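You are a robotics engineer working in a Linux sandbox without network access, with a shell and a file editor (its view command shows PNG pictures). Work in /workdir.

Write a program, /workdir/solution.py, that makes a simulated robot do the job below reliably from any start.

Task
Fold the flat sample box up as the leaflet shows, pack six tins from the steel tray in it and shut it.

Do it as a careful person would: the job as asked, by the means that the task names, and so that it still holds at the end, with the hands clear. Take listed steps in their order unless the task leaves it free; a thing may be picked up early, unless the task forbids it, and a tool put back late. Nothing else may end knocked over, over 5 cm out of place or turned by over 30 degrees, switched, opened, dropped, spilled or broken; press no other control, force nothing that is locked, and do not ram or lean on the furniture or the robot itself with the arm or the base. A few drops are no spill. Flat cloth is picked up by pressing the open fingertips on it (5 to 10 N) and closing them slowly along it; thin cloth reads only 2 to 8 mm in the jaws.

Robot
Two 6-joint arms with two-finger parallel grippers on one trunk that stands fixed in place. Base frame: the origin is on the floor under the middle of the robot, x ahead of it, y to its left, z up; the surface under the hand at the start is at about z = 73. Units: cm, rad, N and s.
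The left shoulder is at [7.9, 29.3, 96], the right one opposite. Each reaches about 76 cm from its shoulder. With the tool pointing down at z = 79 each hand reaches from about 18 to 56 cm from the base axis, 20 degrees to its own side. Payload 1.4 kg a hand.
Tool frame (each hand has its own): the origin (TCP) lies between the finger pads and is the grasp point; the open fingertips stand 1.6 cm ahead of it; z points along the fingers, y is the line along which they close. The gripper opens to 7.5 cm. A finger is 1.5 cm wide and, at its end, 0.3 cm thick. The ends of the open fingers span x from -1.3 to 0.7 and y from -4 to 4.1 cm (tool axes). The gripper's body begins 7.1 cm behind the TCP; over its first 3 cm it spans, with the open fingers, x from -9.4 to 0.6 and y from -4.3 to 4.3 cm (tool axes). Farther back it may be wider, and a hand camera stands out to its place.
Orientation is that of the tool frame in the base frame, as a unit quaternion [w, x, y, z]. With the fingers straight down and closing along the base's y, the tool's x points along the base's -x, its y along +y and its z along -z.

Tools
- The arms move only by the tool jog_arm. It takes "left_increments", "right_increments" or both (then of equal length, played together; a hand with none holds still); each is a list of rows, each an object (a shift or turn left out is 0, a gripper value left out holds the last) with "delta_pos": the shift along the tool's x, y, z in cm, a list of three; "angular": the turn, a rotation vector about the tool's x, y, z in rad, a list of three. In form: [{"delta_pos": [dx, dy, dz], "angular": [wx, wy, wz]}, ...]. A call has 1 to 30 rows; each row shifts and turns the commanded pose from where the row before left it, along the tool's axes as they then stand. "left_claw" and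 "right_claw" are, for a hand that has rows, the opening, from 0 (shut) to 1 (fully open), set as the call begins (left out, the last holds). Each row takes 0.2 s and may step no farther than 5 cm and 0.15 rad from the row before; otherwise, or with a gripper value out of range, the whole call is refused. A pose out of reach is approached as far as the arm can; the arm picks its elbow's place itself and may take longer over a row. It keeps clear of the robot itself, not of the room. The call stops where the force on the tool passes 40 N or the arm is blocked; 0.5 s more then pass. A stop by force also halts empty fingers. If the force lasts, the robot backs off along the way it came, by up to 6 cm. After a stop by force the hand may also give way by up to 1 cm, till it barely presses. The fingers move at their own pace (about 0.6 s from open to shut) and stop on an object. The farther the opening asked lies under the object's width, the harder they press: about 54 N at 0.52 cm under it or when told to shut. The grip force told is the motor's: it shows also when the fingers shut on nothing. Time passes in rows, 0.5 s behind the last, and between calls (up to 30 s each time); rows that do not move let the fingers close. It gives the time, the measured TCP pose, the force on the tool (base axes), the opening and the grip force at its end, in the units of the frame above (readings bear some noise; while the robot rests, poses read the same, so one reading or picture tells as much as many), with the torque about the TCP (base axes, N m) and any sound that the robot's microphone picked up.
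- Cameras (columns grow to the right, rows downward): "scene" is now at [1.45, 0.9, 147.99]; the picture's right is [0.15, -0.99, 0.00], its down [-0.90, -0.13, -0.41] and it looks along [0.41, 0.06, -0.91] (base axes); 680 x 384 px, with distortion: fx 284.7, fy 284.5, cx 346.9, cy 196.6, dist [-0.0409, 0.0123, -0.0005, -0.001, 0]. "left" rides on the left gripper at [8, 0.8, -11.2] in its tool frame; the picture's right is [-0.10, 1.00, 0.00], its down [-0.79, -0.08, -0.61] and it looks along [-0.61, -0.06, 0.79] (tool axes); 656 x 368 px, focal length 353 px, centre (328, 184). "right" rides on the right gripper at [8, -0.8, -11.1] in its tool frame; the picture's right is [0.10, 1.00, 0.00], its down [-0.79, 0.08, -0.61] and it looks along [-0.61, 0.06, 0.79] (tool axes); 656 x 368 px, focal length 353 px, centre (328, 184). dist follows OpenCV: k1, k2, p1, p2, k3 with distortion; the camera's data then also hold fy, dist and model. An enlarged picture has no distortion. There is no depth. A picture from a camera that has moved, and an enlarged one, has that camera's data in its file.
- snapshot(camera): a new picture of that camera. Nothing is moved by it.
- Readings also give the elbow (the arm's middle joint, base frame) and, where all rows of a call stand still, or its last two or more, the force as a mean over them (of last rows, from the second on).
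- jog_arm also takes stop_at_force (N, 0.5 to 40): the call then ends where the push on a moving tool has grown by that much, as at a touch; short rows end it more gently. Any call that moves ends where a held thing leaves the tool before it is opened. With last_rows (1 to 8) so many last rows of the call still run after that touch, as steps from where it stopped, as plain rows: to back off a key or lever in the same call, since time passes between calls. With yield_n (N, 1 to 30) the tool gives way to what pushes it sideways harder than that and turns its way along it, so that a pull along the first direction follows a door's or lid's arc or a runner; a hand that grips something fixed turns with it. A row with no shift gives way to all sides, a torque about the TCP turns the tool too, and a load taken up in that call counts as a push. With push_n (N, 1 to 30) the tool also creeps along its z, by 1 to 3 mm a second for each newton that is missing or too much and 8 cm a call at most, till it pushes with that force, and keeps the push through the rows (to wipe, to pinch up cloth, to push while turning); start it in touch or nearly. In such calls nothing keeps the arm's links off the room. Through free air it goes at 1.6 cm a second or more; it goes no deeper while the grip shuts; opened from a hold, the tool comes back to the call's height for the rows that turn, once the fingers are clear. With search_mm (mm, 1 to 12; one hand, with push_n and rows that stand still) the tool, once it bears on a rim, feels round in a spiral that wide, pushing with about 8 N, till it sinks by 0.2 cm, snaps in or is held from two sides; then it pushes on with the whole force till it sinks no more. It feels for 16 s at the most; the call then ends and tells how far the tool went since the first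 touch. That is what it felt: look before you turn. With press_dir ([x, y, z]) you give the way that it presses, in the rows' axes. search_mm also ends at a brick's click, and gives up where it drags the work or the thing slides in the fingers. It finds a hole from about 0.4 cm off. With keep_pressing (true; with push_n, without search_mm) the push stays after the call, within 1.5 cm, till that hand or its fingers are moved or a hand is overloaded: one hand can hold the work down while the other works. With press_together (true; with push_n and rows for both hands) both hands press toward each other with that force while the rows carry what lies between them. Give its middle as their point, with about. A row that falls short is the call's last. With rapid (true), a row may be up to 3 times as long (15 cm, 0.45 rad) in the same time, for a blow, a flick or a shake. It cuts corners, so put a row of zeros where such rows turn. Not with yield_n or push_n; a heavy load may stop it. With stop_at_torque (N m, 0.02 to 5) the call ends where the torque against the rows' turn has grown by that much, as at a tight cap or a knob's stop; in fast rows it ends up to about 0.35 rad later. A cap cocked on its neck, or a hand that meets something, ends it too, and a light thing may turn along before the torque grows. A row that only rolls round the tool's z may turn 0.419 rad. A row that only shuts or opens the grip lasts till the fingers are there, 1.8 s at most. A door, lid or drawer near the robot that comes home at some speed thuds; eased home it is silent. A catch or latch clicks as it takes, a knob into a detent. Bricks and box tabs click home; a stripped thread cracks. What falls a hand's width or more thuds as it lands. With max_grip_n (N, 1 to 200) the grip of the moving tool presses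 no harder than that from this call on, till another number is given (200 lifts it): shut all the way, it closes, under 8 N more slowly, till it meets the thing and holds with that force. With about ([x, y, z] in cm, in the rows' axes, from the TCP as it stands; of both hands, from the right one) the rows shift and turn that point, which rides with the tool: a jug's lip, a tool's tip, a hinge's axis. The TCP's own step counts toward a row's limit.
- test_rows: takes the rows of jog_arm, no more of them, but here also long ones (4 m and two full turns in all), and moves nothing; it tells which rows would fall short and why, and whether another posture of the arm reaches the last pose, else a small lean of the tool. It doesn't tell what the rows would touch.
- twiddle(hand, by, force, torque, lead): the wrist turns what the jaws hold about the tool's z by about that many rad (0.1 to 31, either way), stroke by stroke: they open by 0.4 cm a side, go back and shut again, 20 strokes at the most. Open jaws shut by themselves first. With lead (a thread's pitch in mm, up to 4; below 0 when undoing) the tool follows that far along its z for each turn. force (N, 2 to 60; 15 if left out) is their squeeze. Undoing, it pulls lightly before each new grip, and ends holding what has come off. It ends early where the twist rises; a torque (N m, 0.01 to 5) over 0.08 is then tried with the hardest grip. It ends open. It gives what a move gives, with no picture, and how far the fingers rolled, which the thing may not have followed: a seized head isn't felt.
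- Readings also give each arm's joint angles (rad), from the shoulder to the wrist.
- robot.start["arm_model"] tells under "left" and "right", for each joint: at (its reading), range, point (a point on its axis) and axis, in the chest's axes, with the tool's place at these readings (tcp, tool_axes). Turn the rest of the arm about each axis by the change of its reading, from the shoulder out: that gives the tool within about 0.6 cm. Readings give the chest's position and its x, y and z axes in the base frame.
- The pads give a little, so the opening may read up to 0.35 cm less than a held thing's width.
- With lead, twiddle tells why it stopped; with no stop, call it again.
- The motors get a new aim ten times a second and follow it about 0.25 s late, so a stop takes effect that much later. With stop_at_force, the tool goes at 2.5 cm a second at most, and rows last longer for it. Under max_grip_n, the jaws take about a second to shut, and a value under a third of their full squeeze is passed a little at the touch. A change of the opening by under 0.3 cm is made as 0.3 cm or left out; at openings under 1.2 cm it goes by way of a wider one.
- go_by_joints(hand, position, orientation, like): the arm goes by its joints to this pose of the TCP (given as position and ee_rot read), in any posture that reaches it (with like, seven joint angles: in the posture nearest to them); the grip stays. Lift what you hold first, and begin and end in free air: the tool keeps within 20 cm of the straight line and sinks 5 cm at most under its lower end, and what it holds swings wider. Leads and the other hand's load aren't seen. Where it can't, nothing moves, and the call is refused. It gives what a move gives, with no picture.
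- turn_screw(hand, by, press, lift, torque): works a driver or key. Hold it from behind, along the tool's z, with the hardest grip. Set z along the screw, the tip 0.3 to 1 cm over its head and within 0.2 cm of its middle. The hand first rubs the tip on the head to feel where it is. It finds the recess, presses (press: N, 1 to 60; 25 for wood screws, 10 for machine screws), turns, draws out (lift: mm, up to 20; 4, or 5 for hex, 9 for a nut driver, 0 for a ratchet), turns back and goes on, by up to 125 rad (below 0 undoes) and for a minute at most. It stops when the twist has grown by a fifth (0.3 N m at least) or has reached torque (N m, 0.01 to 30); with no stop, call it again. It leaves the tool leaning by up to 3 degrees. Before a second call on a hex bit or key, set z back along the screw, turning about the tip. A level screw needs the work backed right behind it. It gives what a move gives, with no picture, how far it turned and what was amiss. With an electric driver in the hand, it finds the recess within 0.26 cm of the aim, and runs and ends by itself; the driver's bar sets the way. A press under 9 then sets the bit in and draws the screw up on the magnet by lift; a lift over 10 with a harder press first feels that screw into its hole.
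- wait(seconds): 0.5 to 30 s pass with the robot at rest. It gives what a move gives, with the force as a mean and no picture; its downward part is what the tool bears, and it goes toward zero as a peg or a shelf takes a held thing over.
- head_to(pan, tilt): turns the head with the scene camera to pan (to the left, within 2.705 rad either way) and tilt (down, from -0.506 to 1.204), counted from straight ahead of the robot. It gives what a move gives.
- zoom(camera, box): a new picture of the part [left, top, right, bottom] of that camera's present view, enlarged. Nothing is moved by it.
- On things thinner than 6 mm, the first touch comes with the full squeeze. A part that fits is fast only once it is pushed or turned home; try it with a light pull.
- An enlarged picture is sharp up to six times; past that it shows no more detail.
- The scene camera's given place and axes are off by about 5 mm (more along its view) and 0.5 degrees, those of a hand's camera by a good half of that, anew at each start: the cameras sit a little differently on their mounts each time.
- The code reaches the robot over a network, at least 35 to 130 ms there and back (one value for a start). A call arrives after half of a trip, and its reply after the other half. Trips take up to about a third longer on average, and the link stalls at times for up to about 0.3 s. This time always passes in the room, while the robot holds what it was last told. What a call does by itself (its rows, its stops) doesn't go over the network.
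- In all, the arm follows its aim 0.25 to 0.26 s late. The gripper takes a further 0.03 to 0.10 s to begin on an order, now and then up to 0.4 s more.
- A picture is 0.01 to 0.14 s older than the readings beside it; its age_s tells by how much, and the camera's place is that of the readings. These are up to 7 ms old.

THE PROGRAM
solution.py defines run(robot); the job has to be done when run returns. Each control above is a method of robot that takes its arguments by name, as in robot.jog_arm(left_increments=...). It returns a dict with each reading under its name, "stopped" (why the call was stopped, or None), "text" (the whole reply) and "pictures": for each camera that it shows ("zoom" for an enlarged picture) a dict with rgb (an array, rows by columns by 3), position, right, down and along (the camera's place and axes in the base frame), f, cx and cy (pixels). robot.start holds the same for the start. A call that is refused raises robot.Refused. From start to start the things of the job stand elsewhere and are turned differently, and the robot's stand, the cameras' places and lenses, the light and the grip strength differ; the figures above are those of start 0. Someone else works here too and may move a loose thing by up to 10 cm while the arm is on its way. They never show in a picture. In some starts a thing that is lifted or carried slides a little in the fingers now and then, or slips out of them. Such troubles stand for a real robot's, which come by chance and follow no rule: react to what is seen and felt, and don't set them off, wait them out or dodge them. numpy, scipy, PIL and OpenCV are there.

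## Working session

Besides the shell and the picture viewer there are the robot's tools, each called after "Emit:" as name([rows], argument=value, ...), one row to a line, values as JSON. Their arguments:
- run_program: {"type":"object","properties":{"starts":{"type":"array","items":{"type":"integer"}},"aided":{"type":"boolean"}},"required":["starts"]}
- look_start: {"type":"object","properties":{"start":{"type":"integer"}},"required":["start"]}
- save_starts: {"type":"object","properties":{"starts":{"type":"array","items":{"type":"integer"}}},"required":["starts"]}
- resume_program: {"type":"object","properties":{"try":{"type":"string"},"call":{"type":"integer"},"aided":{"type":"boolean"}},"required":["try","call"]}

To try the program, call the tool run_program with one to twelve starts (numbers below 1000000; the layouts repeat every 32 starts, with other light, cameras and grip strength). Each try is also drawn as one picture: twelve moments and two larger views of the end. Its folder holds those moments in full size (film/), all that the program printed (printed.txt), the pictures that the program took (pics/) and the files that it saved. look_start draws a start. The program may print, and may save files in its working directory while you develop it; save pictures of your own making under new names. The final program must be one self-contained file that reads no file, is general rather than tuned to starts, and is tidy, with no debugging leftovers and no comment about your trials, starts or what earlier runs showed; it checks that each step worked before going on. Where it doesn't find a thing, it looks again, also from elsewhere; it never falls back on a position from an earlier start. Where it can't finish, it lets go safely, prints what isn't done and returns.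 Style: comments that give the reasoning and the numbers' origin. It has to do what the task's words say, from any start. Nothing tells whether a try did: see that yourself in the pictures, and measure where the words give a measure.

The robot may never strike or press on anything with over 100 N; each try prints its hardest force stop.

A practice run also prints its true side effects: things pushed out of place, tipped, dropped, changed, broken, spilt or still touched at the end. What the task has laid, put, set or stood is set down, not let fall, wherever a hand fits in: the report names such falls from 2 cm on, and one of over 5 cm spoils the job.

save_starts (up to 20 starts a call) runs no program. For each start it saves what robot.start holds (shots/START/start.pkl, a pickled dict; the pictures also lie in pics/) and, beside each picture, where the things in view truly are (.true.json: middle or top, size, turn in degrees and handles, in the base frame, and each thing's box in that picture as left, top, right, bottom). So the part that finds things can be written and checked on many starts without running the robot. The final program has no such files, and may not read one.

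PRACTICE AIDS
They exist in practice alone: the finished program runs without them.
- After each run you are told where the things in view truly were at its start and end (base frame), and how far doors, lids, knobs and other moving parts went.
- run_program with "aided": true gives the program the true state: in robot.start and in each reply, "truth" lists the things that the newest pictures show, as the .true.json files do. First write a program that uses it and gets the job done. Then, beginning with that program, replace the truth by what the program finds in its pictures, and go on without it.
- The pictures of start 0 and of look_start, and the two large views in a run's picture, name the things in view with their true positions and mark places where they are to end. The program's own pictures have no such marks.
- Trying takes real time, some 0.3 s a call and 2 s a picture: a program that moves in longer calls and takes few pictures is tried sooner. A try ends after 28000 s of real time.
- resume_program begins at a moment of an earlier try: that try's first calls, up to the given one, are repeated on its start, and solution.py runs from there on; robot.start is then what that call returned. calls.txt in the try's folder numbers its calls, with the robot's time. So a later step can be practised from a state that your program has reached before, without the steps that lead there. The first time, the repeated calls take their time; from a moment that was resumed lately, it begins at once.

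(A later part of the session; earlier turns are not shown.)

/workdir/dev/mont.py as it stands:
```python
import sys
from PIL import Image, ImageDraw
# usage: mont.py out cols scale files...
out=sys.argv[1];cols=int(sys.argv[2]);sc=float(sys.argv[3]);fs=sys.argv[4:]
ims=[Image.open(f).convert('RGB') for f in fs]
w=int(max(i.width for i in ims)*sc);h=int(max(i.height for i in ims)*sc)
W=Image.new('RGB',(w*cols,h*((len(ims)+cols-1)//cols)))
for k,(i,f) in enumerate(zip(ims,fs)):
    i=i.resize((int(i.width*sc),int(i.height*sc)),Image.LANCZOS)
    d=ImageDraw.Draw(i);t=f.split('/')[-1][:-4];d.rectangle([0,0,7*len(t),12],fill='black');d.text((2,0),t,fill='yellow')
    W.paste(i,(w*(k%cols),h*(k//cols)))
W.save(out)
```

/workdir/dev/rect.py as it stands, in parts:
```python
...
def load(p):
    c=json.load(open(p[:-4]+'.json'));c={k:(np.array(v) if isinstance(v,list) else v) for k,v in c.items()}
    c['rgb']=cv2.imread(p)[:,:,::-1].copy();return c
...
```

```bash
cd /workdir && cat dev/src/h_skills.py
```

```text
# ---------------------------------------------------------------- ways of handling card
YIELD, SET = 14.0, 0.6  # a crease keeps this share of what it was bent beyond so many degrees


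def rest_after(angle):
    return SET * max(angle - YIELD, 0)


def jaw_turn(out, lean, flip, skew):
    """Tool axes with the jaws closing across a crease; a positive lean points the fingers outward."""
    z = np.sin(rad(lean)) * out - np.cos(rad(lean)) * Z
    y = flip * (np.cos(rad(lean)) * out + np.sin(rad(lean)) * Z)
    return np.column_stack([np.cross(y, z), y, z]) @ rot(Y * rad(skew))


def pinch_states(rest, length, top):
    """One fold of a panel in the jaws: the anchor's distance from the crease, and (lean, opening, angle)s.

    The inner fingertip is pressed on the parent panel, the outer pad takes the
    panel's edge. Under 28 degrees the edge sticks to the pad and leaning the hand
    lifts it. Above that it slides, so shutting lays the panel against the pad,
    and from there the outer fingertip can roll it down toward the anchor.
    """
    reach, height = length * np.cos(rad(rest)), length * np.sin(rad(rest))
    back = min(OPEN - reach - (0.4 if rest < 4 else 0.6), length + 0.9)
    first = -2.3 if rest < 4 else 2.0  # a flat edge needs the outer tip down on the table
    states = [(first, back + reach, rest)]
    if rest < 28:
        for lean in np.linspace(first, 30 if rest < 4 else 42, 5)[1:]:
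            slope = np.arcsin(min((height + 0.1 + back * np.sin(rad(lean))) / length, 0.85))
            states.append((lean, back * np.cos(rad(lean)) + length * np.cos(slope), lean + deg(slope)))
            if states[-1][2] > top:
                break
        return back, states
    lean = np.clip(top - 90, first, 32 if back > 4.3 else 42)
    lever, span = back * np.sin(rad(lean)), back * np.cos(rad(lean))
    states += [(first, back + CARD / 2, 90), (lean, span + CARD / 2, lean + 90)]
    if back > 4.3:
        top = min(top, deg(np.arccos(max((0.1 - back) / length, -1))))
        for angle in np.linspace(lean + 90, top, 2 + int((top - lean - 90) / 22))[1:] if top > lean + 94 else ():
            across = back + lever * np.cos(rad(angle)) + CARD / 2 * np.sin(rad(angle))
            up = lever * np.sin(rad(angle)) - CARD / 2 * (1 + np.cos(rad(angle)))
            states.append((deg(np.arctan2(up, across)), np.hypot(up, across), angle))
    return back, states


class Pinch:
    """The plan of one such fold."""

    def __init__(self, world, name, back, states, hand, along, flip, skew):
        self.world, self.name, self.back, self.states = world, name, back, states
        self.hand, self.along, self.flip, self.skew = hand, along, flip, skew

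    def anchor(self, box):
        panel = NET[self.name]
        return apply(box, panel.pivot + self.along * np.abs(panel.axis) - self.back * panel.outward + CARD / 2 * Z)

    def pose(self, box, lean, opening, lift=0.0):
        turn = jaw_turn(box[:3, :3] @ NET[self.name].outward, lean, self.flip, self.skew)
        corner = 0.05 - 0.65 * np.sign(self.skew)
        return frame(turn, self.anchor(box) + lift * Z - turn @ [corner, -self.flip * opening / 2, TIP])


class Push:
    """The plan of a push: the tool's poses and the push's directions in the box frame."""

    def __init__(self, merit, hand, poses, stages, normals):
        self.merit, self.hand, self.poses, self.stages, self.normals = merit, hand, poses, stages, normals


class Hands(Rig):
    def choose(self, hand, poses, stages, cost, other=None, batch=250):
        """The best candidate by its cost and its room to spare: (merit, index), or None."""
        q, room = arm_angles(hand, poses)
        cost = cost + 0.15 * np.abs(q[:, 0] - self.world.joints[hand]).max(1)
        order = [k for k in np.argsort(cost) if room[k].min() > 0.05]
        best = None
        for first in range(0, len(order), batch):
            some = np.array(order[first:first + batch])
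            if best and best[0] > 1 - cost[some[0]] - 0.3:
                break
            spare = self.room.spare(hand, poses[some], stages, other)
            merit = np.where(spare > 0, np.minimum(spare, 1) - cost[some], -np.inf)
            if np.isfinite(merit.max()):
                best = max(best or (-np.inf,), (merit.max(), some[merit.argmax()]))
        return best

    def folded(self, box, **changes):
        return panel_frames({**self.world.angles(), **changes}, box)

    def plan_pinch(self, box, name, length, top, places):
        pair = ("rim", "inner") if name == "rim" else (name,)
        angles = self.world.angles()
        rest = sum(angles[part] for part in pair)
        back, states = pinch_states(rest, length, top)
        touched = ("table", NET[name].parent, *(other for other in NET if CARRIED[name][list(NET).index(other)]))
        keys = [(states[0][0], OPEN, rest, length + 1.5), (states[0][0], OPEN, rest, 0)] + [(*state, 0) for state in states[-3:]]
        stages = [Stage(opening, self.folded(box, **{part: angle / len(pair) for part in pair}), touched)
                  for _, opening, angle, _ in keys]
        best = None
        for hand in HANDS:
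            plans = [Pinch(self.world, name, back, states, hand, along, flip, skew)
                     for along in places for flip in (1, -1) for skew in (0, 12, -12, 25, -25)]
            plans = [plan for plan in plans if plan.anchor(box)[0] > self.room.edge + 1.5]
            if plans:
                poses = np.array([[plan.pose(box, lean, opening, lift) for lean, opening, _, lift in keys] for plan in plans])
                cost = np.array([abs(plan.skew) / (12 if rest < 4 else 30) + 0.03 * abs(plan.along - places[0]) for plan in plans])
                found = self.choose(hand, poses, stages, cost)
                if found and (best is None or found[0] > best[0]):
                    best = found[0], plans[found[1]]

    def pinch(self, plan, length):
        hand, (first, width, rest) = plan.hand, plan.states[0]
        claw = hand + "_claw"
        hover = length * np.sin(rad(rest)) + 1.5
        self.travel(hand, plan.pose(self.world.box(), first, OPEN, hover), OPEN)
        self.check(hand)
        box = self.world.box()
        anchor, start = plan.anchor(box), plan.pose(box, first, OPEN)
        # The anchor holds by friction, about half of its load; a flat edge needs the most squeeze.
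        force, squeeze = (26, 16) if rest < 4 else (28, 8) if rest < 28 else (22, 12)
        self.move(hand, [shifted(start, hover * Z), shifted(start, 0.6 * Z)], speed=7)
        inward = -box[:3, :3] @ NET[plan.name].outward
        found = self.bear_down(hand, start, anchor, force, (inward, 2.0) if rest < 4 else None) @ inverse(start)

        def pressing(lean, opening, load):
            return self.command(hand, found @ plan.pose(box, lean, opening), -load * Z, anchor)

        if rest < 28:
            self.set_jaws(hand, width - 1.2, squeeze)
            self.play({hand: [pressing(lean, opening, force) for lean, opening, _ in plan.states[1:]]}, 8,
                      **{claw: (plan.states[-1][1] - 2.5) / OPEN})
        else:
            for k, (lean, opening, _) in enumerate(plan.states[1:]):
                self.play({hand: [pressing(lean, opening, force)] * 2}, 7,
                          **{claw: (opening - 0.25) / OPEN}, max_grip_n=squeeze + 4 * k)
        self.peek(hand, 99)
        # The jaws ease off before the anchor lets go, or the springing panel would drag the card along.
        # They are quicker than the arm, so opening all the way at once would ram the lower tip down.
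        lean, eased = plan.states[-1][0], min(self.world.opening[hand] + 1.2, OPEN)
        self.play({hand: [pressing(lean - 4, eased, 8)]}, 25, **{claw: eased / OPEN})
        self.play({hand: [pressing(min(lean, 20), OPEN, 5), pressing(4, OPEN, 4), pressing(4, OPEN, 0),
                          self.command(hand, plan.pose(box, 4, OPEN, length + 1.5))]}, 14, **{claw: 1.0})
        return plan.states[-1][2]

    def plan_hold(self, box, hand, panels, stages, other, aim):
        """Where this hand can press the card on the table, near a point and clear of the other hand's work."""
        grid = np.mgrid[-7.5:8:2.5, -30:18:2.5].reshape(2, -1).T
        points = np.vstack([grid[NET[name].outside(grid) < -2] for name in panels])
        away = np.linalg.norm((points - aim) * [2, 1], axis=1)
        points = apply(box, np.column_stack([points, np.full(len(points), CARD)]))
        points, away = (a[points[:, 0] > self.room.edge + 2.5] for a in (points, away))
        turns = leanings((0, 15, 30, 42), 12, 8)
        tips = finger_edges(0)
        lowest = tips[(turns[:, 2] @ tips.T).argmin(1)]
        turns, lowest = turns[lowest[:, 2] > 1.5], lowest[lowest[:, 2] > 1.5]
        down = frames_of(turns, points[:, None] - np.einsum("cij,cj->ci", turns, lowest)).reshape(-1, 4, 4)
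        cost = np.arccos(-down[:, 2, 2].clip(-1, 1)) + 0.04 * np.repeat(away, len(turns))
        poses = np.repeat(down[:, None], len(stages) + 1, 1)
        poses[:, 0, 2, 3] += 3
        found = self.choose(hand, poses, [Stage(0, stage.frames, ("table", *panels)) for stage in stages[:1] + stages], cost, other)
        return found and (found[0], inverse(box) @ down[found[1]])

    def hold(self, hand, place, force):
        """Press the card on the table with shut fingers, at a pose given in the box frame."""
        self.travel(hand, shifted(self.world.box() @ place, 3 * Z), 0)
        self.check(hand)
        pose = self.world.box() @ place
        self.move(hand, shifted(pose, 0.5 * Z), speed=7)
        self.held[hand] = self.bear_down(hand, pose, apply(pose, TIP * Z), force)

    def unhold(self, hand):
        self.move(hand, [self.held[hand], shifted(self.held.pop(hand), 3 * Z)], speed=8)

    def following(self, box, name, point, shapes, turns, openings, sides=(1, -1), touched=()):
        """Fingertips come down beside a panel and follow its outer face through some shapes.

        Turns holds, for each candidate, the tool's orientation in each shape. Gives
        the candidates' poses, the stages, the pushes' directions, and a cost for
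        meeting the panel with the finger's side rather than its tip.
        """
        frames = [self.folded(box, **shape) for shape in shapes]
        turns = np.broadcast_to(turns, (len(turns), len(shapes), 3, 3))
        poses, depth = (np.stack(column, 1) for column in
                        zip(*(touching(turns[:, k], at[name], name, point, -1, openings[k], sides) for k, at in enumerate(frames))))
        normals = [at[name][:3, 2] for at in frames]
        poses = np.concatenate([poses[:, :1], poses], 1)
        poses[:, :2, :3, 3] -= 1.2 * unit(normals[0] * [1, 1, 0])
        lowest = (poses[:, 1, 2, :3] @ finger_edges(openings[0]).T).min(1) + poses[:, 1, 2, 3] - TABLE_Z
        poses[:, :2, 2, 3] += np.maximum(0.35 - lowest, 0)[:, None] + [4.5, 0]
        cost = 0.5 * depth.mean(1) + np.maximum(0.35 - lowest, 0)
        stages = [Stage(opening, at, (name, *touched)) for opening, at in zip(openings, frames)]
        stages[0].touched += ("table",)
        return poses, [Stage(openings[0], frames[0]), *stages], [normals[0], *normals], cost

    def best_push(self, box, hand, poses, stages, normals, cost):
        found = self.choose(hand, poses, stages, cost)
        return found and Push(found[0], hand, inverse(box) @ poses[found[1]], stages, np.array(normals) @ box[:3, :3])

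    def with_holder(self, box, pushes, panels, aim):
        """The best of these pushes for which the other hand can hold the card: (push, the holder's pose)."""
        best = None
        for push in sorted(filter(None, pushes), key=lambda push: -push.merit)[:3]:
            some = np.unique(np.linspace(0, len(push.normals) - 1, 5).round().astype(int))
            poses = box @ push.poses[some]
            sweep = np.array([arm_balls(push.hand, pose, arm_angles(push.hand, pose)[0], push.stages[k].opening) for k, pose in zip(some, poses)])
            found = self.plan_hold(box, OTHER[push.hand], panels, [push.stages[k] for k in some[::2]], sweep, aim)
            if found and (best is None or found[0] + push.merit > best[0]):
                best = found[0] + push.merit, (push, found[1])

    def plan_ear(self, box, name, top):
        rest = self.world.angles()[name]
        shapes = [{name: angle} for angle in np.linspace(rest, top, 2 + int((top - rest) / 25))]
        point = np.sign(NET[name].outline[0]) * (12.3, 11.6)
        turns = leanings((0, 15, 30, 42))
        poses, stages, normals, cost = self.following(box, name, point, shapes, turns[:, None], [0] * len(shapes))
        pushes = [self.best_push(box, hand, poses, stages, normals, cost + 0.6 * slant(turns)) for hand in HANDS]
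        return self.with_holder(box, pushes, ("front", "lid", "back", "floor"), (0, 0))

    def plan_roll(self, box):
        """One hand scoops the inner wall up and pushes it over the ears; on the way its jaws open astride the front wall.

        The front crease has the longest lever and yields first. Past 115 degrees
        of bend, friction at the fingertip no longer keeps the front wall up, so
        from there the outer finger backs it while both go straight down.
        """
        angles = self.world.angles()
        rest = angles["rim"] + angles["inner"]
        # The front wall's angle, the bend at its top, the share left of the first lean, and the opening.
        course = [(0, rest, 1, 0), (4, rest + 22, 1, 0), (24, rest + 24, 1, 0), (46, rest + 25, 1, 0), (65, rest + 28, 0.9, 1),
                  (76, max(rest + 32, 70), 0.7, 2.2), (82, 90, 0.45, 3.4), (88, 102, 0.2, 4.4), (90, 118, 0, 5)]
        shapes = [{"front": front, "rim": min(bend - spring, 90), "inner": max(spring, bend - 90)}
                  for front, bend, *_ in course for spring in [angles["inner"] + min(0.3 * (bend - rest), 15)]]
        square = dict.fromkeys(("near", "far", "near front ear", "far front ear"), 90)
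        for shape in shapes[-4:]:  # by then the wall's top has pressed the ears down
            shape.update(square)
        options = [(first, last, skew) for first in (-25, -35, -45) for last in (0, -8, -16) for skew in (0, 12, -12, 22, -22)]
        cost = np.array([abs(first + 35) / 60 + abs(last) / 20 + abs(skew) / 70 for first, last, skew in options])
        done = self.folded(box, front=90, rim=90, inner=90, **square)
        touched = ("front", "rim", "inner", "near front ear", "far front ear")
        pushes = []
        for flip in (1, -1):
            turns = np.array([[jaw_turn(box[:3, 1], last + step[2] * (first - last), flip, skew) for step in course]
                              for first, last, skew in options])
            poses, stages, normals, drawn = self.following(box, "inner", (0, 16.3), shapes, turns, [step[3] for step in course], (-flip,), ("rim",))
            # Astride the wall: the opening, and the outer fingertip's place and height.
            astride = [(3.8, 8.0, 3.0), (3.5, 7.9, 1.1), (0.9, 7.8, 1.3), (3.5, 9.1, 1.3)]
            down = [frames_of(turns[:, -1], apply(box, [0, v, z]) - turns[:, -1] @ [0, flip * opening / 2, TIP]) for opening, v, z in astride]
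            down[-1][:, :3, 3] -= 6 * turns[:, -1, :, 2]
            poses = np.concatenate([poses, np.stack(down, 1)], 1)
            stages += [Stage(opening, done, touched) for opening, _, _ in astride]
            pushes += [self.best_push(box, hand, poses, stages, normals, cost + drawn) for hand in HANDS]
        return self.with_holder(box, pushes, ("floor",), (0, -2))

    def push(self, push, seed):
        """Run a push while the other hand holds the card. Seed is about the force that it takes."""
        hand = push.hand
        self.travel(hand, self.world.box() @ push.poses[0], push.stages[0].opening)
        self.check(hand)
        box = self.world.box()
        poses, normals = box @ push.poses, push.normals @ box[:3, :3].T
        self.move(hand, poses[:2], speed=7)
        for k in range(2, len(normals)):
            for again in range(3):
                self.steer({hand: poses[k]}, push={hand: seed * normals[k]} if (k, again) == (2, 0) else None,
                           **{hand + "_claw": push.stages[k].opening / OPEN})
                lag = (apply(poses[k], TIP * Z) - apply(self.world.tool(hand), TIP * Z)) @ normals[k]
                if lag < (0.25 if k == len(normals) - 1 else 0.7):
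                    break
            self.peek(hand, k)
        return poses

    def squeeze_front(self, push, poses):
        """From the end of the roll, go down astride the double wall and shut the jaws so that its tabs go home."""
        hand, claw = push.hand, push.hand + "_claw"
        for k in (-4, -3):
            self.steer({hand: poses[k]}, 4, **{claw: push.stages[k].opening / OPEN}, max_grip_n=30)
            self.peek(hand, 20)
        self.unhold(OTHER[hand])
        self.play({hand: [self.command(hand, between(poses[-3], poses[-2], 0.5))] * 3}, 5, **{claw: 2.0 / OPEN})
        self.peek(hand, 21)
        self.play({hand: [self.command(hand, poses[-2])] * 6}, 5, **{claw: 0.0}, max_grip_n=40)
        self.peek(hand, 22)
        self.set_jaws(hand, 3.5)
        self.move(hand, poses[-1], speed=8)

    def plan_slide(self, box, goal):
        """A hand takes a standing side by its faces and slides the box to the goal."""
        angles, best = self.world.angles(), None
        course = [between(box, goal, share) for share in np.linspace(0, 1, 7)]
        if not all(self.room.has_room_for(self.folded(at), 0.3) for at in course[1:]):
            return None
        frames = self.folded(np.eye(4))
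        for name in [name for name in ("near", "far") if angles[name] > 45]:
            out, normal = frames[name][:3, :3] @ NET[name].outward, frames[name][:3, 2]
            options = [(along, flip, skew) for along in (0, 3, -3) for flip in (1, -1) for skew in (0, 20, -20, 35, -35)]
            grips = np.array([frame(axes(-out, flip * Y) @ rot(Y * rad(skew)),
                                    apply(frames[name], NET[name].pivot + 3.6 * NET[name].outward + along * Y))
                              for along, flip, skew in options])
            drawn = grips.copy()
            drawn[:, :3, 3] += 4.5 * out
            poses = np.stack([box @ drawn, *(at @ grips for at in course), goal @ drawn], 1)
            stages = [Stage(3.5, self.folded(at), (name,)) for at in (box, *course, goal)]
            for hand in HANDS:
                found = self.choose(hand, poses, stages, np.array([abs(skew) / 50 + abs(along) / 20 for along, _, skew in options]))
                if found and (best is None or found[0] > best[0]):
                    best = found[0], (hand, grips[found[1]], drawn[found[1]])

    def slide(self, hand, grip, drawn, goal):
        self.travel(hand, self.world.box() @ drawn, 3.5)
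        self.check(hand)
        box = self.world.box()
        if OTHER[hand] not in self.held:
            self.travel(OTHER[hand], PARKED[OTHER[hand]])
        self.move(hand, [box @ drawn, box @ grip], speed=7)
        self.set_jaws(hand, 0, 25, rows=5)
        self.move(hand, [between(box, goal, share) @ grip for share in np.linspace(0, 1, 7)[1:]], speed=7)
        self.set_jaws(hand, 3.5)
        self.move(hand, goal @ drawn, speed=8)
        self.world.put_box(goal, 1.0, 5)

    def arrange(self, planner):
        """A plan for a step. Where the box lies badly for it, it is first slid to the nearest better place."""
        for _ in range(4):
            box = self.world.box()
            plan = planner(box)
            if plan:
                return plan
            for goal in self.room.places(box):
                # The place must still do when the box ends a little beside it.
                if self.room.has_room_for(self.folded(goal), 2) and planner(goal) and \
                        all(planner(shifted(goal, by)) for by in ([1.5, -1.5, 0], [-1.5, 0, 0], [1, 1.5, 0])):
                    way = self.plan_slide(box, goal)
                    if way:
                        self.slide(*way, goal)
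                        self.check(way[0], 1.0)
                        break
            else:
                break
        raise Trouble("the hands can't reach the box for this")
```

```bash
cd /workdir && cat dev/lab.py dev/e10.py dev/e13.py dev/mk.sh dev/res.py dev/l.sh; dev/l.sh 277 260
```

```text
import pickle
np.set_printoptions(precision=2,suppress=True,linewidth=250)
SHORT={'right side':'near','left side':'far','right front ear':'near front ear','right back ear':'near back ear','left front ear':'far front ear','left back ear':'far back ear','front wall':'front','wall top':'rim','inner wall':'inner','back wall':'back','lid':'lid','lid flap':'flap','right lid wing':'near wing','left lid wing':'far wing'}
LOG=open('log.txt','w');REC=[];NC=[0]
def log(*a): print(NC[0],*a,file=LOG,flush=True)
def ff(v,n=1): return ','.join('%.*f'%(n,x) for x in np.ravel(v))
def truth_of(r):
    tr=r.get('truth',[]);ang={SHORT.get(t['name'][16:],t['name']):t['now'] for t in tr if 'now' in t}
    t=[t for t in tr if t['name']=='flat sample box']
    return ang,(frame(rot([0,0,rad(t[0]['yaw']+180)]),[*t[0]['centre'][:2],73]) if t else None)
_call=Rig.call;_play=Rig.play
def call(s,name,**kw):
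    r=_call(s,name,**kw);NC[0]+=1
    if 'truth' in r and 'pictures' in r and r['pictures']:
        s.tang,B=truth_of(r)
        if B is not None: s.tbox=B
    ex=[l for l in r['text'].split('\n') if l and not l.startswith(('left_','right_','chest','head','t:')) and 'allow a turn' not in l and 'so far' not in l]
    if ex and name in('jog_arm','go_by_joints'): log('TEXT',ex)
    return r
def play(s,paths,speed,**kw):
    try: return _play(s,paths,speed,**kw)
    finally:
        REC.append(({h:s.aim[h] for h in HANDS},{k:v for k,v in s.last.items() if k not in('pictures','truth','text')}))
        for h in paths: show(s,h)
def show(s,h):
    r=s.last;B=s.world.box();T=inverse(B)@s.world.tool(h);R=B[:3,:3]
    log(h[0],'tip',ff(apply(T,TIP*Z)),'z',ff(T[:3,2],2),'e',ff((read_pose(r,h)[:3,3]-s.aim[h][:3,3])@R),'F',ff(np.array(r[h+'_wrist_force'])@R,0),'M',ff(np.array(r[h+'_moment'])@R,2),'w',r[h+'_grip_width'],round(r[h+'_gripper_force']))
Rig.call=call;Rig.play=play
def yaw_of(B): return deg(np.arctan2(B[1,0],B[0,0]))
def tell(s,tag,good=None):
    w=s.world;a=w.angles();t=getattr(s,'tang',{})
    log('LOOK',tag,good,'' if good is None else '%d/%d'%(len(w.found),len(w.expected)),'box',ff(w.x[SLOT['box']]),'true',ff([*s.tbox[:2,3],yaw_of(s.tbox)]) if hasattr(s,'tbox') else '',{k:(round(float(a[k])),t.get(k)) for k in a if abs(a[k])>1.5 or abs(t.get(k,0))>1.5})
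def cheat(s,spread=2):
    for k,v in s.tang.items():
        if k in CREASES and abs(v-s.world.angles()[k])>0.7: s.world.assume(k,v,spread)
def see(s,cam,tag='',shift=0,fit=True):
    v=s.snap(cam)
    if hasattr(s,'tang'): cheat(s)
    if shift: s.world.put_box(s.tbox if hasattr(s,'tbox') and gap_between(s.tbox,s.world.box())[0]>1 else s.world.box(),shift+.3,3*shift+1)
    tell(s,tag,s.world.update([v]) if fit else None);return v
def save(s):
    pickle.dump(REC,open('rec.pkl','wb'));pickle.dump(SNAP,open('snap.pkl','wb'))
SNAP={}
def mark(s,tag=''):
    SNAP[NC[0]]=dict(x=s.world.x.copy(),cov=s.world.cov.copy(),aim=dict(s.aim),held=dict(s.held),edge=s.room.edge,tbox=s.tbox);log('MARK',tag)
def resume(robot):
    s=Hands(robot);d=RESUME;s.world.x=np.array(d['x']);s.world.cov=np.array(d['cov']);s.aim={h:np.array(T) for h,T in d['aim'].items()};s.held={h:np.array(T) for h,T in (d['held'] or {}).items()};s.room=Room(d['edge'],THINGS);s.tbox=np.array(d['tbox']);NC[0]=d['n'];return s
Hands.check=lambda s,h,d=0.3:see(s,h,'check',d)
PEEK=[lambda k:k==99]
def _peek(s,h,k):
    if PEEK[0](k):
        s.snap(h);log('PEEK',ff([*s.tbox[:2,3],yaw_of(s.tbox)]),{k:v for k,v in s.tang.items() if abs(v)>1.5})
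Hands.peek=_peek
def begin(robot,edge):
    s=Hands(robot);s.room=Room(edge,THINGS);s.play({h:[s.command(h,PARKED[h])] for h in HANDS},20);s.call('head_to',pan=-0.2,tilt=1.1)
    v=s.snap('scene');pose,score=find_blank(v,s.world.camera(v));s.world.put_box(pose,0.7,3)
    tell(s,'start %.2f'%score,s.world.update([v]));return s
def calibrate(s,h):
    B=s.world.box();k=SIGN[h];n=0
    for p,z,x in (([0,-8*k,14],[0.1,0.3*(k-1),-1],-X),([0,-4*k,12],[0,0.3*k,-1],-Y),([2,-4*k,12],[0.4,0.3*(k-1),-1],Y),([0,12,12],[0.6,-0.6,-1],X),([-6,12,12],[0.2,-0.6,-1],-Y)):
        T=B@frame(axes(z,x),p)
        if arm_angles(h,T)[1]>0.05 and n<3: s.travel(h,T);see(s,h,'cal');n+=1
    log('offsets',ff(s.world.x[SLOT[h+'_offset']]))
def run(robot):
    S=[]
    try: main(robot,S)
    finally:
        if S: save(S[0])
def rect(c,yaw,a,b): return [np.array(c)+rot(Z*rad(yaw))[:2,:2]@[i*a,j*b] for i,j in((1,1),(-1,1),(-1,-1),(1,-1))]
THINGS={'tray':Slab(rect([43,11.9],65,12,8),73,75.7),'leaflet':Slab(rect([68,-22],0,7,19),73,100)}
def crease(s,name,L,goal,top,places):
    for i in range(7):
        rest=s.world.angles()[name]+(s.world.angles()['inner'] if name=='rim' else 0)
        if rest>=goal: break
        p=s.arrange(lambda box:s.plan_pinch(box,name,L,top,places))
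        log('PLAN',name,p and (p.hand,p.along,p.flip,p.skew,round(p.back,1),ff(p.states,0)))
        clear(s,OTHER[p.hand]);s.pinch(p,L);see(s,p.hand,'free',0.5)
    mark(s,name)
def say(name,e,place): log('PLAN',name,e.hand,'%.1f'%e.merit,ff(e.poses[1][:3,2],2),ff(e.poses[1][:3,0],2),ff(e.poses[-1][:3,2],2),'hold',ff(place[:3,3]),ff(place[:3,2],2))
def clear(s,h):
    if gap_between(s.here(h),PARKED[h])[0]>3: s.travel(h,PARKED[h])
def ears(s,names,top=168):
    for name in names:
        e,place=s.arrange(lambda box:s.plan_ear(box,name,top));h=e.hand;say(name,e,place)
        clear(s,h);s.hold(OTHER[h],place,18)
        poses=s.push(e,2);back=[p for p,st in zip(poses[1:],e.stages[1:])][::-1][1:5];s.move(h,[*back,shifted(back[-1],4.5*Z)],speed=10)
        see(s,h,'free',0.3);s.unhold(OTHER[h]);mark(s,name)
def roll(s):
    e,place=s.arrange(s.plan_roll);h=e.hand;say('roll',e,place)
    clear(s,h);s.hold(OTHER[h],place,25);mark(s,'held')
    poses=s.push(e,4);mark(s,'rolled');s.squeeze_front(e,poses);see(s,h,'free',0.5);mark(s,'locked')
def overbend(s,name,variant):
    plan=s.plan_pinch(s.world.box(),name,4.97,143,(0,));hand=plan.hand;claw=hand+'_claw';length=4.97
    log('PLAN',name,plan.hand,plan.flip,plan.skew,plan.back)
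    rest=s.world.angles()[name];back=plan.back;first=2;hover=length+1.5
    s.travel(hand,plan.pose(s.world.box(),first,OPEN,hover),OPEN);s.check(hand);box=s.world.box()
    anchor,start=plan.anchor(box),plan.pose(box,first,OPEN);out=box[:3,:3]@NET[name].outward
    s.move(hand,[shifted(start,hover*Z),shifted(start,0.6*Z)],speed=7)
    found=s.bear_down(hand,start,anchor,22)@inverse(start)
    def pressing(lean,opening,load,at=anchor): return s.command(hand,found@plan.pose(box,lean,opening),-load*Z,at)
    lean=40;lever=back*np.sin(rad(lean))
    s.play({hand:[pressing(2,back+.5,22)]*2},7,**{claw:(back+.5)/OPEN},max_grip_n=12)
    s.play({hand:[pressing(l,back+.5,22) for l in (15,28,40)]},7);s.peek(hand,0)
    w=back*np.cos(rad(lean))+.15
    s.play({hand:[pressing(lean,w,24,anchor+0.5*out)]*2},7,**{claw:(w-.1)/OPEN},max_grip_n=20);s.peek(hand,0)
    def state(a):
        across=back+lever*np.cos(rad(a))+CARD/2*np.sin(rad(a));up=lever*np.sin(rad(a))-CARD/2*(1+np.cos(rad(a)))
        return across,up
    if variant=='A':
        for a,N in((142,15),(152,19),(162,22),(170,24)):
            ac,up=state(a);l,w=deg(np.arctan2(up,ac)),np.hypot(up,ac);V=N*abs(np.cos(rad(a)));tot=33
            s.play({hand:[pressing(l,w,tot,anchor+out*V/tot*(ac-up*np.tan(rad(180-a))))]*2},5,**{claw:(w-.15)/OPEN},max_grip_n=20);s.peek(hand,0)
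    else:
        ac,up=state(142);l,w=deg(np.arctan2(up,ac)),np.hypot(up,ac)
        s.play({hand:[pressing(l,w,28,anchor+out*0.5)]*2},5,**{claw:(w-.15)/OPEN},max_grip_n=20);s.peek(hand,0)
        s.call('wait',seconds=15);s.peek(hand,0)
        for a,l,N in():
            ac,up=state(a);T=found@plan.pose(box,l,w);tip=apply(T,[0,plan.flip*w/2,TIP]);goal=apply(found,anchor+ac*out+up*Z)
            s.play({hand:[s.command(hand,shifted(T,goal-tip),-N*Z-0.15*N*out,goal)]*2},5);s.peek(hand,0)
    s.play({hand:[pressing(30,w+1.2,5)]},12,**{claw:(w+1.2)/OPEN})
    s.play({hand:[pressing(20,OPEN,5),pressing(4,OPEN,4),pressing(4,OPEN,0),s.command(hand,plan.pose(box,4,OPEN,length+1.5))]},14,**{claw:1.0})
    see(s,hand,'free',0.5);mark(s,name)
def main(robot,S):
    s=resume(robot);S.append(s);PEEK[0]=lambda k:True
    s.travel('right',PARKED['right'])
    overbend(s,'near','B');PEEK[0]=lambda k:k>=20
    crease(s,'rim',5.34,21,130,(0,1.5,-1.5))
    ears(s,['far back ear','near back ear','far front ear','near front ear'],160)
    PEEK[0]=lambda k:True
    roll(s)
    s.travel('left',PARKED['left']);clear(s,'right');see(s,'scene','free');mark(s,'end')
#!/bin/bash
# experiment build: dev/mk.sh pinch e9
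cd /workdir; cat dev/src/*.py dev/lab.py $(for e in "$@"; do echo dev/$e.py; done) > solution.py; python3 -c "import ast;ast.parse(open('solution.py').read())"
# python3 dev/res.py run call -> dev/resume.py
import pickle,sys,glob,numpy as np
d=pickle.load(open(glob.glob('/workdir/runs/%s*/snap.pkl'%sys.argv[1])[0],'rb'))[int(sys.argv[2])]
c=lambda v:v.tolist() if isinstance(v,np.ndarray) else {k:c(x) for k,x in v.items()} if isinstance(v,dict) else list(v) if isinstance(v,set) else v
d=c(d);d['n']=int(sys.argv[2])
open('/workdir/dev/resume.py','w').write('RESUME=%r\n'%d)
#!/bin/bash
# print the newest run's log from line $1
d=$(ls -d /workdir/runs/* | tail -1); grep -v STATE $d/log.txt | awk -v n=${1:-0} '$1>=n' | cut -c1-${2:-250}
277 LOOK free True 60/60 box 37.3,-25.2,-0.0,0.0,0.0,5.3 true 37.8,-25.9,5.0 {'rim': (7, 7.3), 'inner': (14, 13.5), 'far': (86, 86.0), 'far front ear': (-14, -13.7), 'far back ear': (-15, None), 'near': (79, 79.4)}
277 MARK rim
277 PLAN far back ear right 0.4 0.00,-0.00,-1.00 0.09,1.00,-0.00 0.00,-0.00,-1.00 hold -0.3,9.8,2.0 -0.02,-0.26,-0.97
278 r tip -7.1,-20.3,24.3 z -0.00,0.01,-1.00 e 0.1,-0.2,-0.1 F 3,-2,-0 M -0.03,-0.02,-0.03 w 7.49 0
279 l tip -0.4,9.5,3.7 z -0.02,-0.26,-0.97 e -0.0,0.2,0.2 F -5,8,1 M 0.01,-0.03,0.06 w 0.0 41
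280 LOOK check True 70/73 box 37.2,-25.4,0.0,-0.0,0.0,5.3 true 37.8,-25.9,5.0 {'rim': (8, 7.3), 'inner': (14, 13.5), 'far': (86, 86.0), 'far front ear': (-14, -13.7), 'far back ear': (-15, None), 'near': (79, 79.4)}
281 l tip -0.4,9.5,1.0 z -0.02,-0.26,-0.97 e -0.1,0.1,-0.0 F 4,-7,-2 M 0.05,0.04,0.00 w 0.0 42
282 l tip -0.4,9.5,0.4 z -0.02,-0.26,-0.97 e -0.1,0.1,0.2 F 2,-2,3 M 0.05,0.06,0.02 w 0.0 41
283 l tip -0.5,9.5,0.3 z -0.02,-0.26,-0.97 e -0.1,0.1,0.5 F -0,-1,7 M 0.11,0.06,0.02 w 0.0 42
284 l tip -0.6,9.8,-0.1 z -0.03,-0.25,-0.97 e 1.5,-1.8,2.0 F -0,-3,18 M 0.24,-0.02,0.12 w 0.0 41
285 r tip 13.0,-10.8,7.2 z -0.00,0.00,-1.00 e -0.2,0.1,0.1 F -5,1,1 M 0.01,0.03,0.05 w 2.69 0
286 LOOK check True 60/62 box 37.2,-25.5,-0.0,-0.0,0.0,5.6 true 37.8,-25.9,5.0 {'rim': (8, 7.3), 'inner': (14, 13.5), 'far': (86, 86.0), 'far front ear': (-14, -13.7), 'far back ear': (-14, -14.0), 'near': (79, None)}
287 r tip 13.1,-10.8,2.7 z 0.00,0.00,-1.00 e -0.1,0.1,0.1 F -0,0,2 M 0.04,0.08,-0.02 w 0.0 0
288 r tip 9.2,-11.3,2.5 z -0.04,0.01,-1.00 e 0.2,0.2,-0.1 F -2,3,-1 M -0.06,-0.00,-0.06 w 0.0 0
289 r tip 8.6,-11.5,2.9 z 0.01,-0.00,-1.00 e 0.6,0.1,-0.1 F 7,-2,-3 M 0.04,-0.00,-0.08 w 0.0 0
290 r tip 7.9,-11.1,3.1 z 0.05,-0.02,-1.00 e 1.8,-0.5,0.0 F 8,-3,-1 M 0.06,-0.04,0.02 w 0.0 0
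291 r tip 7.5,-11.0,3.1 z 0.03,-0.02,-1.00 e 2.6,-1.0,0.1 F 9,-5,-2 M 0.05,-0.06,0.04 w 0.0 0
292 r tip 7.0,-10.8,3.1 z 0.01,-0.02,-1.00 e 2.9,-1.4,0.1 F 1,-4,1 M -0.03,-0.21,-0.03 w 0.0 0
293 r tip 6.2,-10.4,2.9 z 0.01,-0.07,-1.00 e 3.5,-3.0,-0.1 F 7,-11,5 M 0.02,-0.00,0.00 w 0.0 0
294 r tip 5.6,-9.9,2.9 z 0.00,-0.06,-1.00 e 3.5,-4.1,-0.6 F 7,-14,3 M -0.24,-0.07,0.04 w 0.0 0
295 r tip 5.6,-8.9,3.1 z -0.01,-0.02,-1.00 e 3.4,-4.3,-0.7 F 3,-12,1 M -0.35,-0.17,-0.01 w 0.0 0
296 TEXT ['right hand out of reach, approached as far as the arm can: row 2 (row 2: the arm would meet the other arm; short by 0.4 cm and 0.0 rad)']
296 r tip 5.6,-7.5,2.9 z -0.00,-0.01,-1.00 e 0.0,0.0,0.0 F 8,-17,3 M -0.25,-0.07,0.01 w 0.0 0
```

```bash
cd /workdir && ls runs/036_start10 runs/036_start10/film runs/036_start10/pics | head -80; ls pics | head -80; cat shots/10/pics/000_scene.true.json | head -c 3000
```

```text
runs/036_start10:
calls.txt
film
film.png
log.txt
pics
printed.txt
rec.pkl
snap.pkl
solution.py

runs/036_start10/film:
00_245s.png
01_258s.png
02_258s.png
03_275s.png
04_290s.png
05_320s.png
06_320s.png
07_339s.png
08_357s.png
09_376s.png
10_376s.png
11_387s.png

runs/036_start10/pics:
270_right.json
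270_right.png
275_right.json
275_right.png
281_right.json
281_right.png
283_right.json
283_right.png
285_right.json
285_right.png
288_right.json
288_right.png
291_right.json
291_right.png
293_right.json
293_right.png
300_right.json
300_right.png
303_right.json
303_right.png
305_right.json
305_right.png
312_right.json
312_right.png
316_right.json
316_right.png
319_left.json
319_left.png
326_right.json
326_right.png
{"time_s": 0.0, "things": [{"name": "flat sample box", "centre": [38.3, -23.4, 73.1], "size": [19.3, 15.3, 0.3], "yaw": -177.0, "tilt": 0, "foot_top_z": [73.0, 73.3], "box": [338, 146, 412, 217]}, {"name": "tin", "centre": [41.4, 8.4, 74.5], "size": [4.6, 4.6, 2.2], "yaw": 61.0, "tilt": 0, "foot_top_z": [73.4, 75.6], "box": [253, 190, 271, 208]}, {"name": "flat sample box inside", "top": [38.3, -23.5, 73.3], "size": [16.6, 11.6], "yaw": -177.0}, {"name": "tin", "centre": [51.5, 12.2, 74.5], "size": [4.6, 4.6, 2.2], "yaw": 38.0, "tilt": 0, "foot_top_z": [73.4, 75.6], "box": [234, 164, 252, 181]}, {"name": "tin", "centre": [37.7, 18.5, 74.5], "size": [4.6, 4.6, 2.2], "yaw": 130.0, "tilt": 0, "foot_top_z": [73.4, 75.6], "box": [218, 212, 238, 230]}, {"name": "tin", "centre": [48.3, 5.3, 74.5], "size": [4.6, 4.6, 2.2], "yaw": 15.0, "tilt": 0, "foot_top_z": [73.4, 75.6], "box": [259, 167, 277, 184]}, {"name": "tin", "centre": [44.6, 15.3, 74.5], "size": [4.6, 4.6, 2.2], "yaw": 84.0, "tilt": 0, "foot_top_z": [73.4, 75.6], "box": [226, 187, 245, 205]}, {"name": "tin", "centre": [34.5, 11.6, 74.5], "size": [4.6, 4.6, 2.2], "yaw": 107.0, "tilt": 0, "foot_top_z": [73.4, 75.6], "box": [246, 215, 265, 234]}, {"name": "flat sample box front wall", "centre": [37.8, -13.3, 73.1], "moves": "turns", "axis": [1.0, 0.05, 0.0], "pivot": [37.9, -15.7, 73.1], "now": -0.0, "shut_open":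 [90.0, 0.0], "box": [321, 161, 362, 224]}, {"name": "flat sample box wall top", "centre": [37.7, -10.5, 73.1], "moves": "turns", "axis": [1.0, 0.05, 0.0], "pivot": [37.7, -10.8, 73.1], "now": -0.0, "shut_open": [90.0, 0.0], "box": [320, 167, 344, 223]}, {"name": "flat sample box inner wall", "centre": [37.5, -7.7, 73.1], "handles": [[37.5, -6.1, 73.1]], "moves": "turns", "axis": [1.0, 0.05, 0.0], "pivot": [37.7, -10.2, 73.1], "now": -0.0, "shut_open": [90.0, 0.0], "box": [305, 168, 343, 228]}, {"name": "flat sample box right front ear", "centre": [25.7, -13.8, 73.1], "handles": [[26.0, -11.5, 73.1]], "moves": "turns", "axis": [1.0, 0.05, 0.0], "pivot": [25.8, -16.7, 73.1], "now": -0.0, "shut_open": [90.0, 0.0], "box": [343, 218, 370, 237]}, {"name": "flat sample box right side", "centre": [26.2, -24.0, 73.1], "moves": "turns", "axis": [-0.05, 1.0, 0.0], "pivot": [28.7, -23.9, 73.1], "now": 0.0, "shut_open": [90.0, 0.0], "box": [363, 199, 419, 232]}, {"name": "flat sample box left front ear", "centre": [49.9, -12.5, 73.1], "handles": [[48.8, -10.3, 73.1]], "moves": "turns", "axis": [1.0, 0.05, 0.0], "pivot": [50.1, -15.5, 73.1], "now": -0.0, "shut_open": [90.0, 0.0], "box": [315, 150, 338, 166]}, {"name": "flat sample box left side", "centre": [50.4, -22.8, 73.1], "moves": "turns", "axis": [0.05, -1.0, 0.0], "pivot": [48.0, -22.9, 73.1], "now": 0.0, "shut_open": [90.0, 0.0], "box": [335, 135, 383, 161]}, {"name": "flat sample box back wall", "centre": [38.8, -33.5, 73.1], "moves": "turns", "axis": [-1.0, -0.05, 0.0], "pivot": [38.7, -31.0, 73.1], "now": -0.0, "shut_open": [90.0, 0.0], "bo
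```

View /workdir/runs/036_start10/film.png

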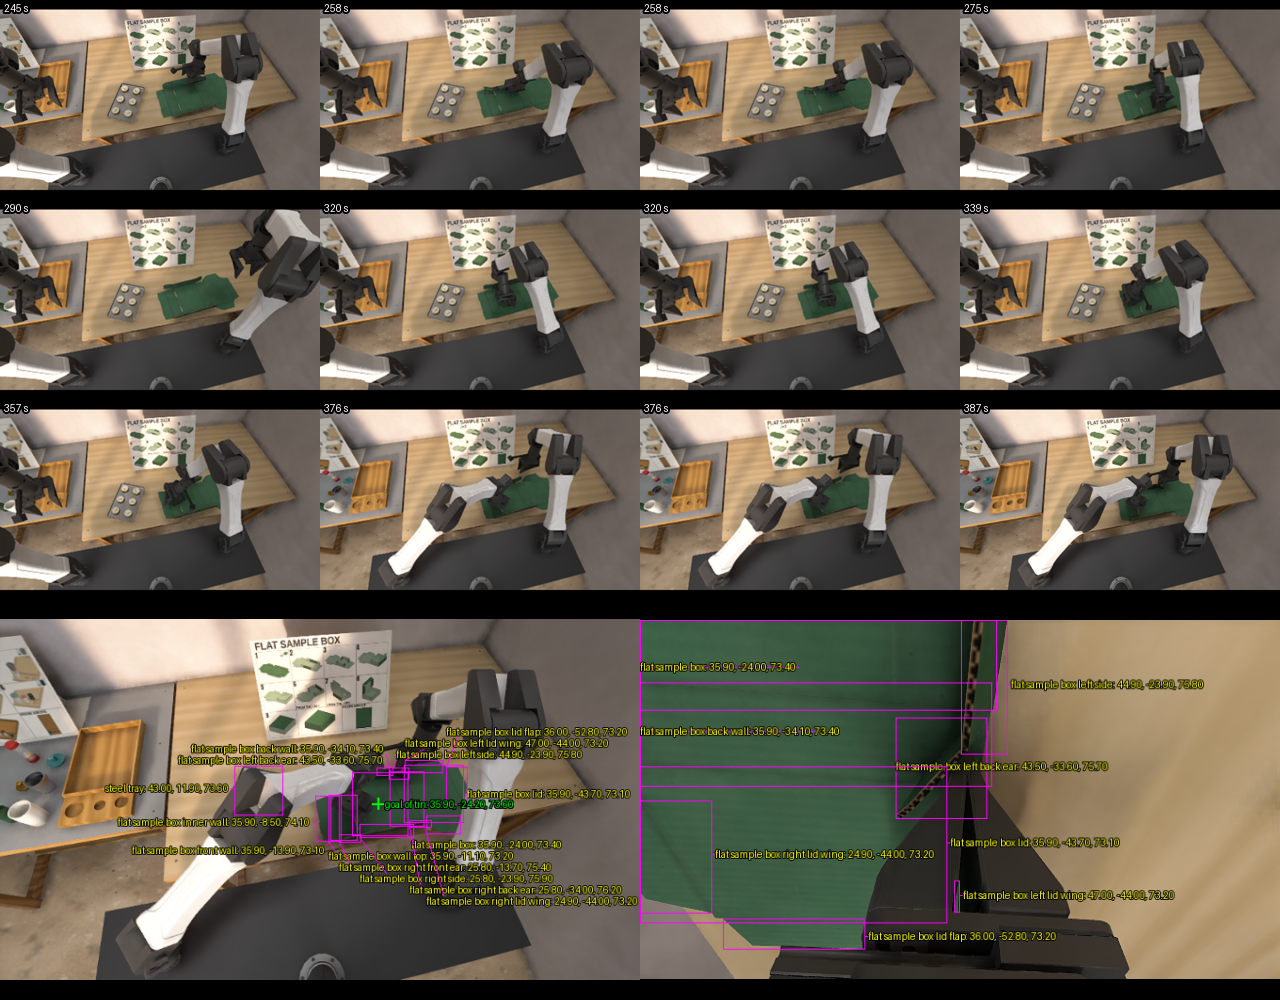

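```bash
cd /workdir && ls -la pics start0/pics shots/10 | head -60; ls /tmp/*.png 2>/dev/null | head -50; python3 - <<'E'
import json
d=json.load(open('shots/10/pics/000_scene.true.json'))
for t in d['things']:
    if 'moves' in t: print(t['name'],t.get('shut_open'),t.get('handles'),t['pivot'])
    elif t['name']!='tin': print(t)
E
```

```text
pics:
total 8
drwxr-xr-x 2 agent agent 4096 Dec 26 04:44 .
drwxr-xr-x 7 agent agent 4096 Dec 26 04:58 ..

shots/10:
total 2200
drwxr-xr-x  3 agent agent    4096 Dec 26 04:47 .
drwxr-xr-x 34 agent agent    4096 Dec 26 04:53 ..
drwxr-xr-x  2 agent agent    4096 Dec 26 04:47 pics
-rw-r--r--  1 agent agent 2236652 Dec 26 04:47 start.pkl

start0/pics:
total 1112
drwxr-xr-x 2 agent agent   4096 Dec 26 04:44 .
drwxr-xr-x 3 agent agent   4096 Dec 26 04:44 ..
-rw-r--r-- 1 agent agent    198 Jan  1  1970 000_left.json
-rw-r--r-- 1 agent agent 393364 Jan  1  1970 000_left.png
-rw-r--r-- 1 agent agent    195 Jan  1  1970 000_right.json
-rw-r--r-- 1 agent agent 319707 Jan  1  1970 000_right.png
-rw-r--r-- 1 agent agent    272 Jan  1  1970 000_scene.json
-rw-r--r-- 1 agent agent 395730 Jan  1  1970 000_scene.png
/tmp/a.png
/tmp/b.png
/tmp/m.png
/tmp/m0.png
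/tmp/m1.png
/tmp/rect.png
{'name': 'flat sample box', 'centre': [38.3, -23.4, 73.1], 'size': [19.3, 15.3, 0.3], 'yaw': -177.0, 'tilt': 0, 'foot_top_z': [73.0, 73.3], 'box': [338, 146, 412, 217]}
{'name': 'flat sample box inside', 'top': [38.3, -23.5, 73.3], 'size': [16.6, 11.6], 'yaw': -177.0}
flat sample box front wall [90.0, 0.0] None [37.9, -15.7, 73.1]
flat sample box wall top [90.0, 0.0] None [37.7, -10.8, 73.1]
flat sample box inner wall [90.0, 0.0] [[37.5, -6.1, 73.1]] [37.7, -10.2, 73.1]
flat sample box right front ear [90.0, 0.0] [[26.0, -11.5, 73.1]] [25.8, -16.7, 73.1]
flat sample box right side [90.0, 0.0] None [28.7, -23.9, 73.1]
flat sample box left front ear [90.0, 0.0] [[48.8, -10.3, 73.1]] [50.1, -15.5, 73.1]
flat sample box left side [90.0, 0.0] None [48.0, -22.9, 73.1]
flat sample box back wall [90.0, 0.0] None [38.7, -31.0, 73.1]
```

```bash
cd /workdir && ls runs; ls runs/003*/ runs/003*/pics | head -40; for f in /tmp/*.png; do python3 -c "
from PIL import Image;import sys;print(sys.argv[1],Image.open(sys.argv[1]).size)" $f; done; find runs -name "*zoom*png" | head -20
```

```text
003_start3
004_start3
005_start3
006_start16
007_start15
008_start15
009_start15
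010_start15
011_start21
012_start3
013_start15
013_start22
013_start8
014_start3
015_start3
016_start3
017_start3
018_start3
019_start3
020_start3
021_start3
022_start10
023_start10
024_start10
025_start10
026_start10
027_start10
028_start10
029_start10
030_start10
031_start10
032_start10
033_start10
034_start10
035_start10
036_start10
runs/003_start3/:
calls.txt
film
film.png
pics
printed.txt
solution.py

runs/003_start3/pics:
000_left.json
000_left.png
000_right.json
000_right.png
000_scene.json
000_scene.png
005_scene.json
005_scene.png
006_zoom.json
006_zoom.png
007_zoom.json
007_zoom.png
008_zoom.json
008_zoom.png
009_zoom.json
009_zoom.png
010_zoom.json
010_zoom.png
011_zoom.json
011_zoom.png
012_zoom.json
012_zoom.png
013_zoom.json
013_zoom.png
014_zoom.json
014_zoom.png
015_zoom.json
015_zoom.png
016_zoom.json
016_zoom.png
/tmp/a.png (1181, 442)
/tmp/b.png (1360, 1540)
/tmp/m.png (1120, 1360)
/tmp/m0.png (2040, 1152)
/tmp/m1.png (2040, 1152)
/tmp/rect.png (1590, 960)
runs/014_start3/pics/069_zoom.png
runs/016_start3/pics/079_zoom.png
runs/013_start15/pics/005_zoom.png
runs/013_start22/pics/006_zoom.png
runs/004_start3/pics/011_zoom.png
runs/004_start3/pics/008_zoom.png
runs/004_start3/pics/005_zoom.png
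runs/004_start3/pics/012_zoom.png
runs/004_start3/pics/007_zoom.png
runs/004_start3/pics/009_zoom.png
runs/004_start3/pics/014_zoom.png
runs/004_start3/pics/016_zoom.png
runs/004_start3/pics/006_zoom.png
runs/004_start3/pics/010_zoom.png
runs/004_start3/pics/013_zoom.png
runs/004_start3/pics/017_zoom.png
runs/004_start3/pics/015_zoom.png
runs/018_start3/pics/081_zoom.png
runs/006_start16/pics/033_zoom.png
runs/006_start16/pics/022_zoom.png
```

```bash
cd /workdir && cat runs/003_start3/calls.txt | cut -c1-150; python3 dev/mont.py /tmp/m.png 4 0.35 runs/003_start3/pics/*_zoom.png
```

```text
1 3.0 s jog_arm
2 5.0 s jog_arm
3 6.2 s head_to
4 6.3 s snapshot
5 6.3 s zoom
6 6.4 s zoom
7 6.5 s zoom
8 6.5 s zoom
9 6.6 s zoom
10 6.7 s zoom
11 6.7 s zoom
12 6.8 s zoom
13 6.9 s zoom
14 6.9 s zoom
15 7.0 s zoom
```

View /tmp/m.png

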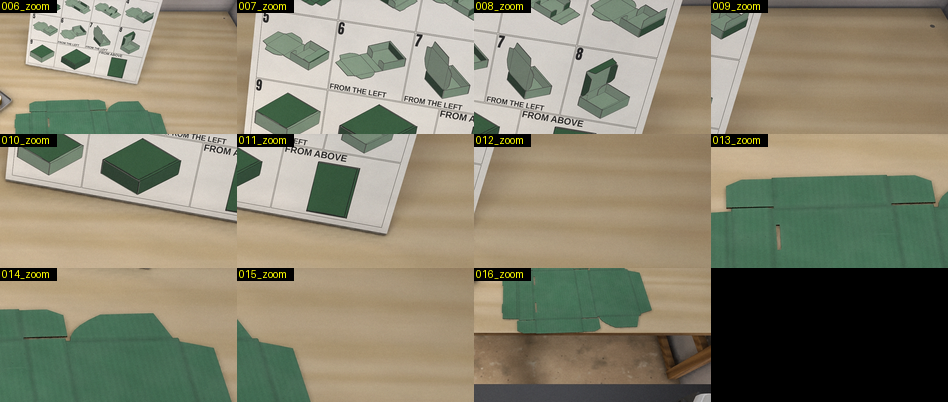

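```bash
cd /workdir && python3 dev/mont.py /tmp/m.png 4 0.5 runs/004_start3/pics/*_zoom.png
```

```text
(no output)
```

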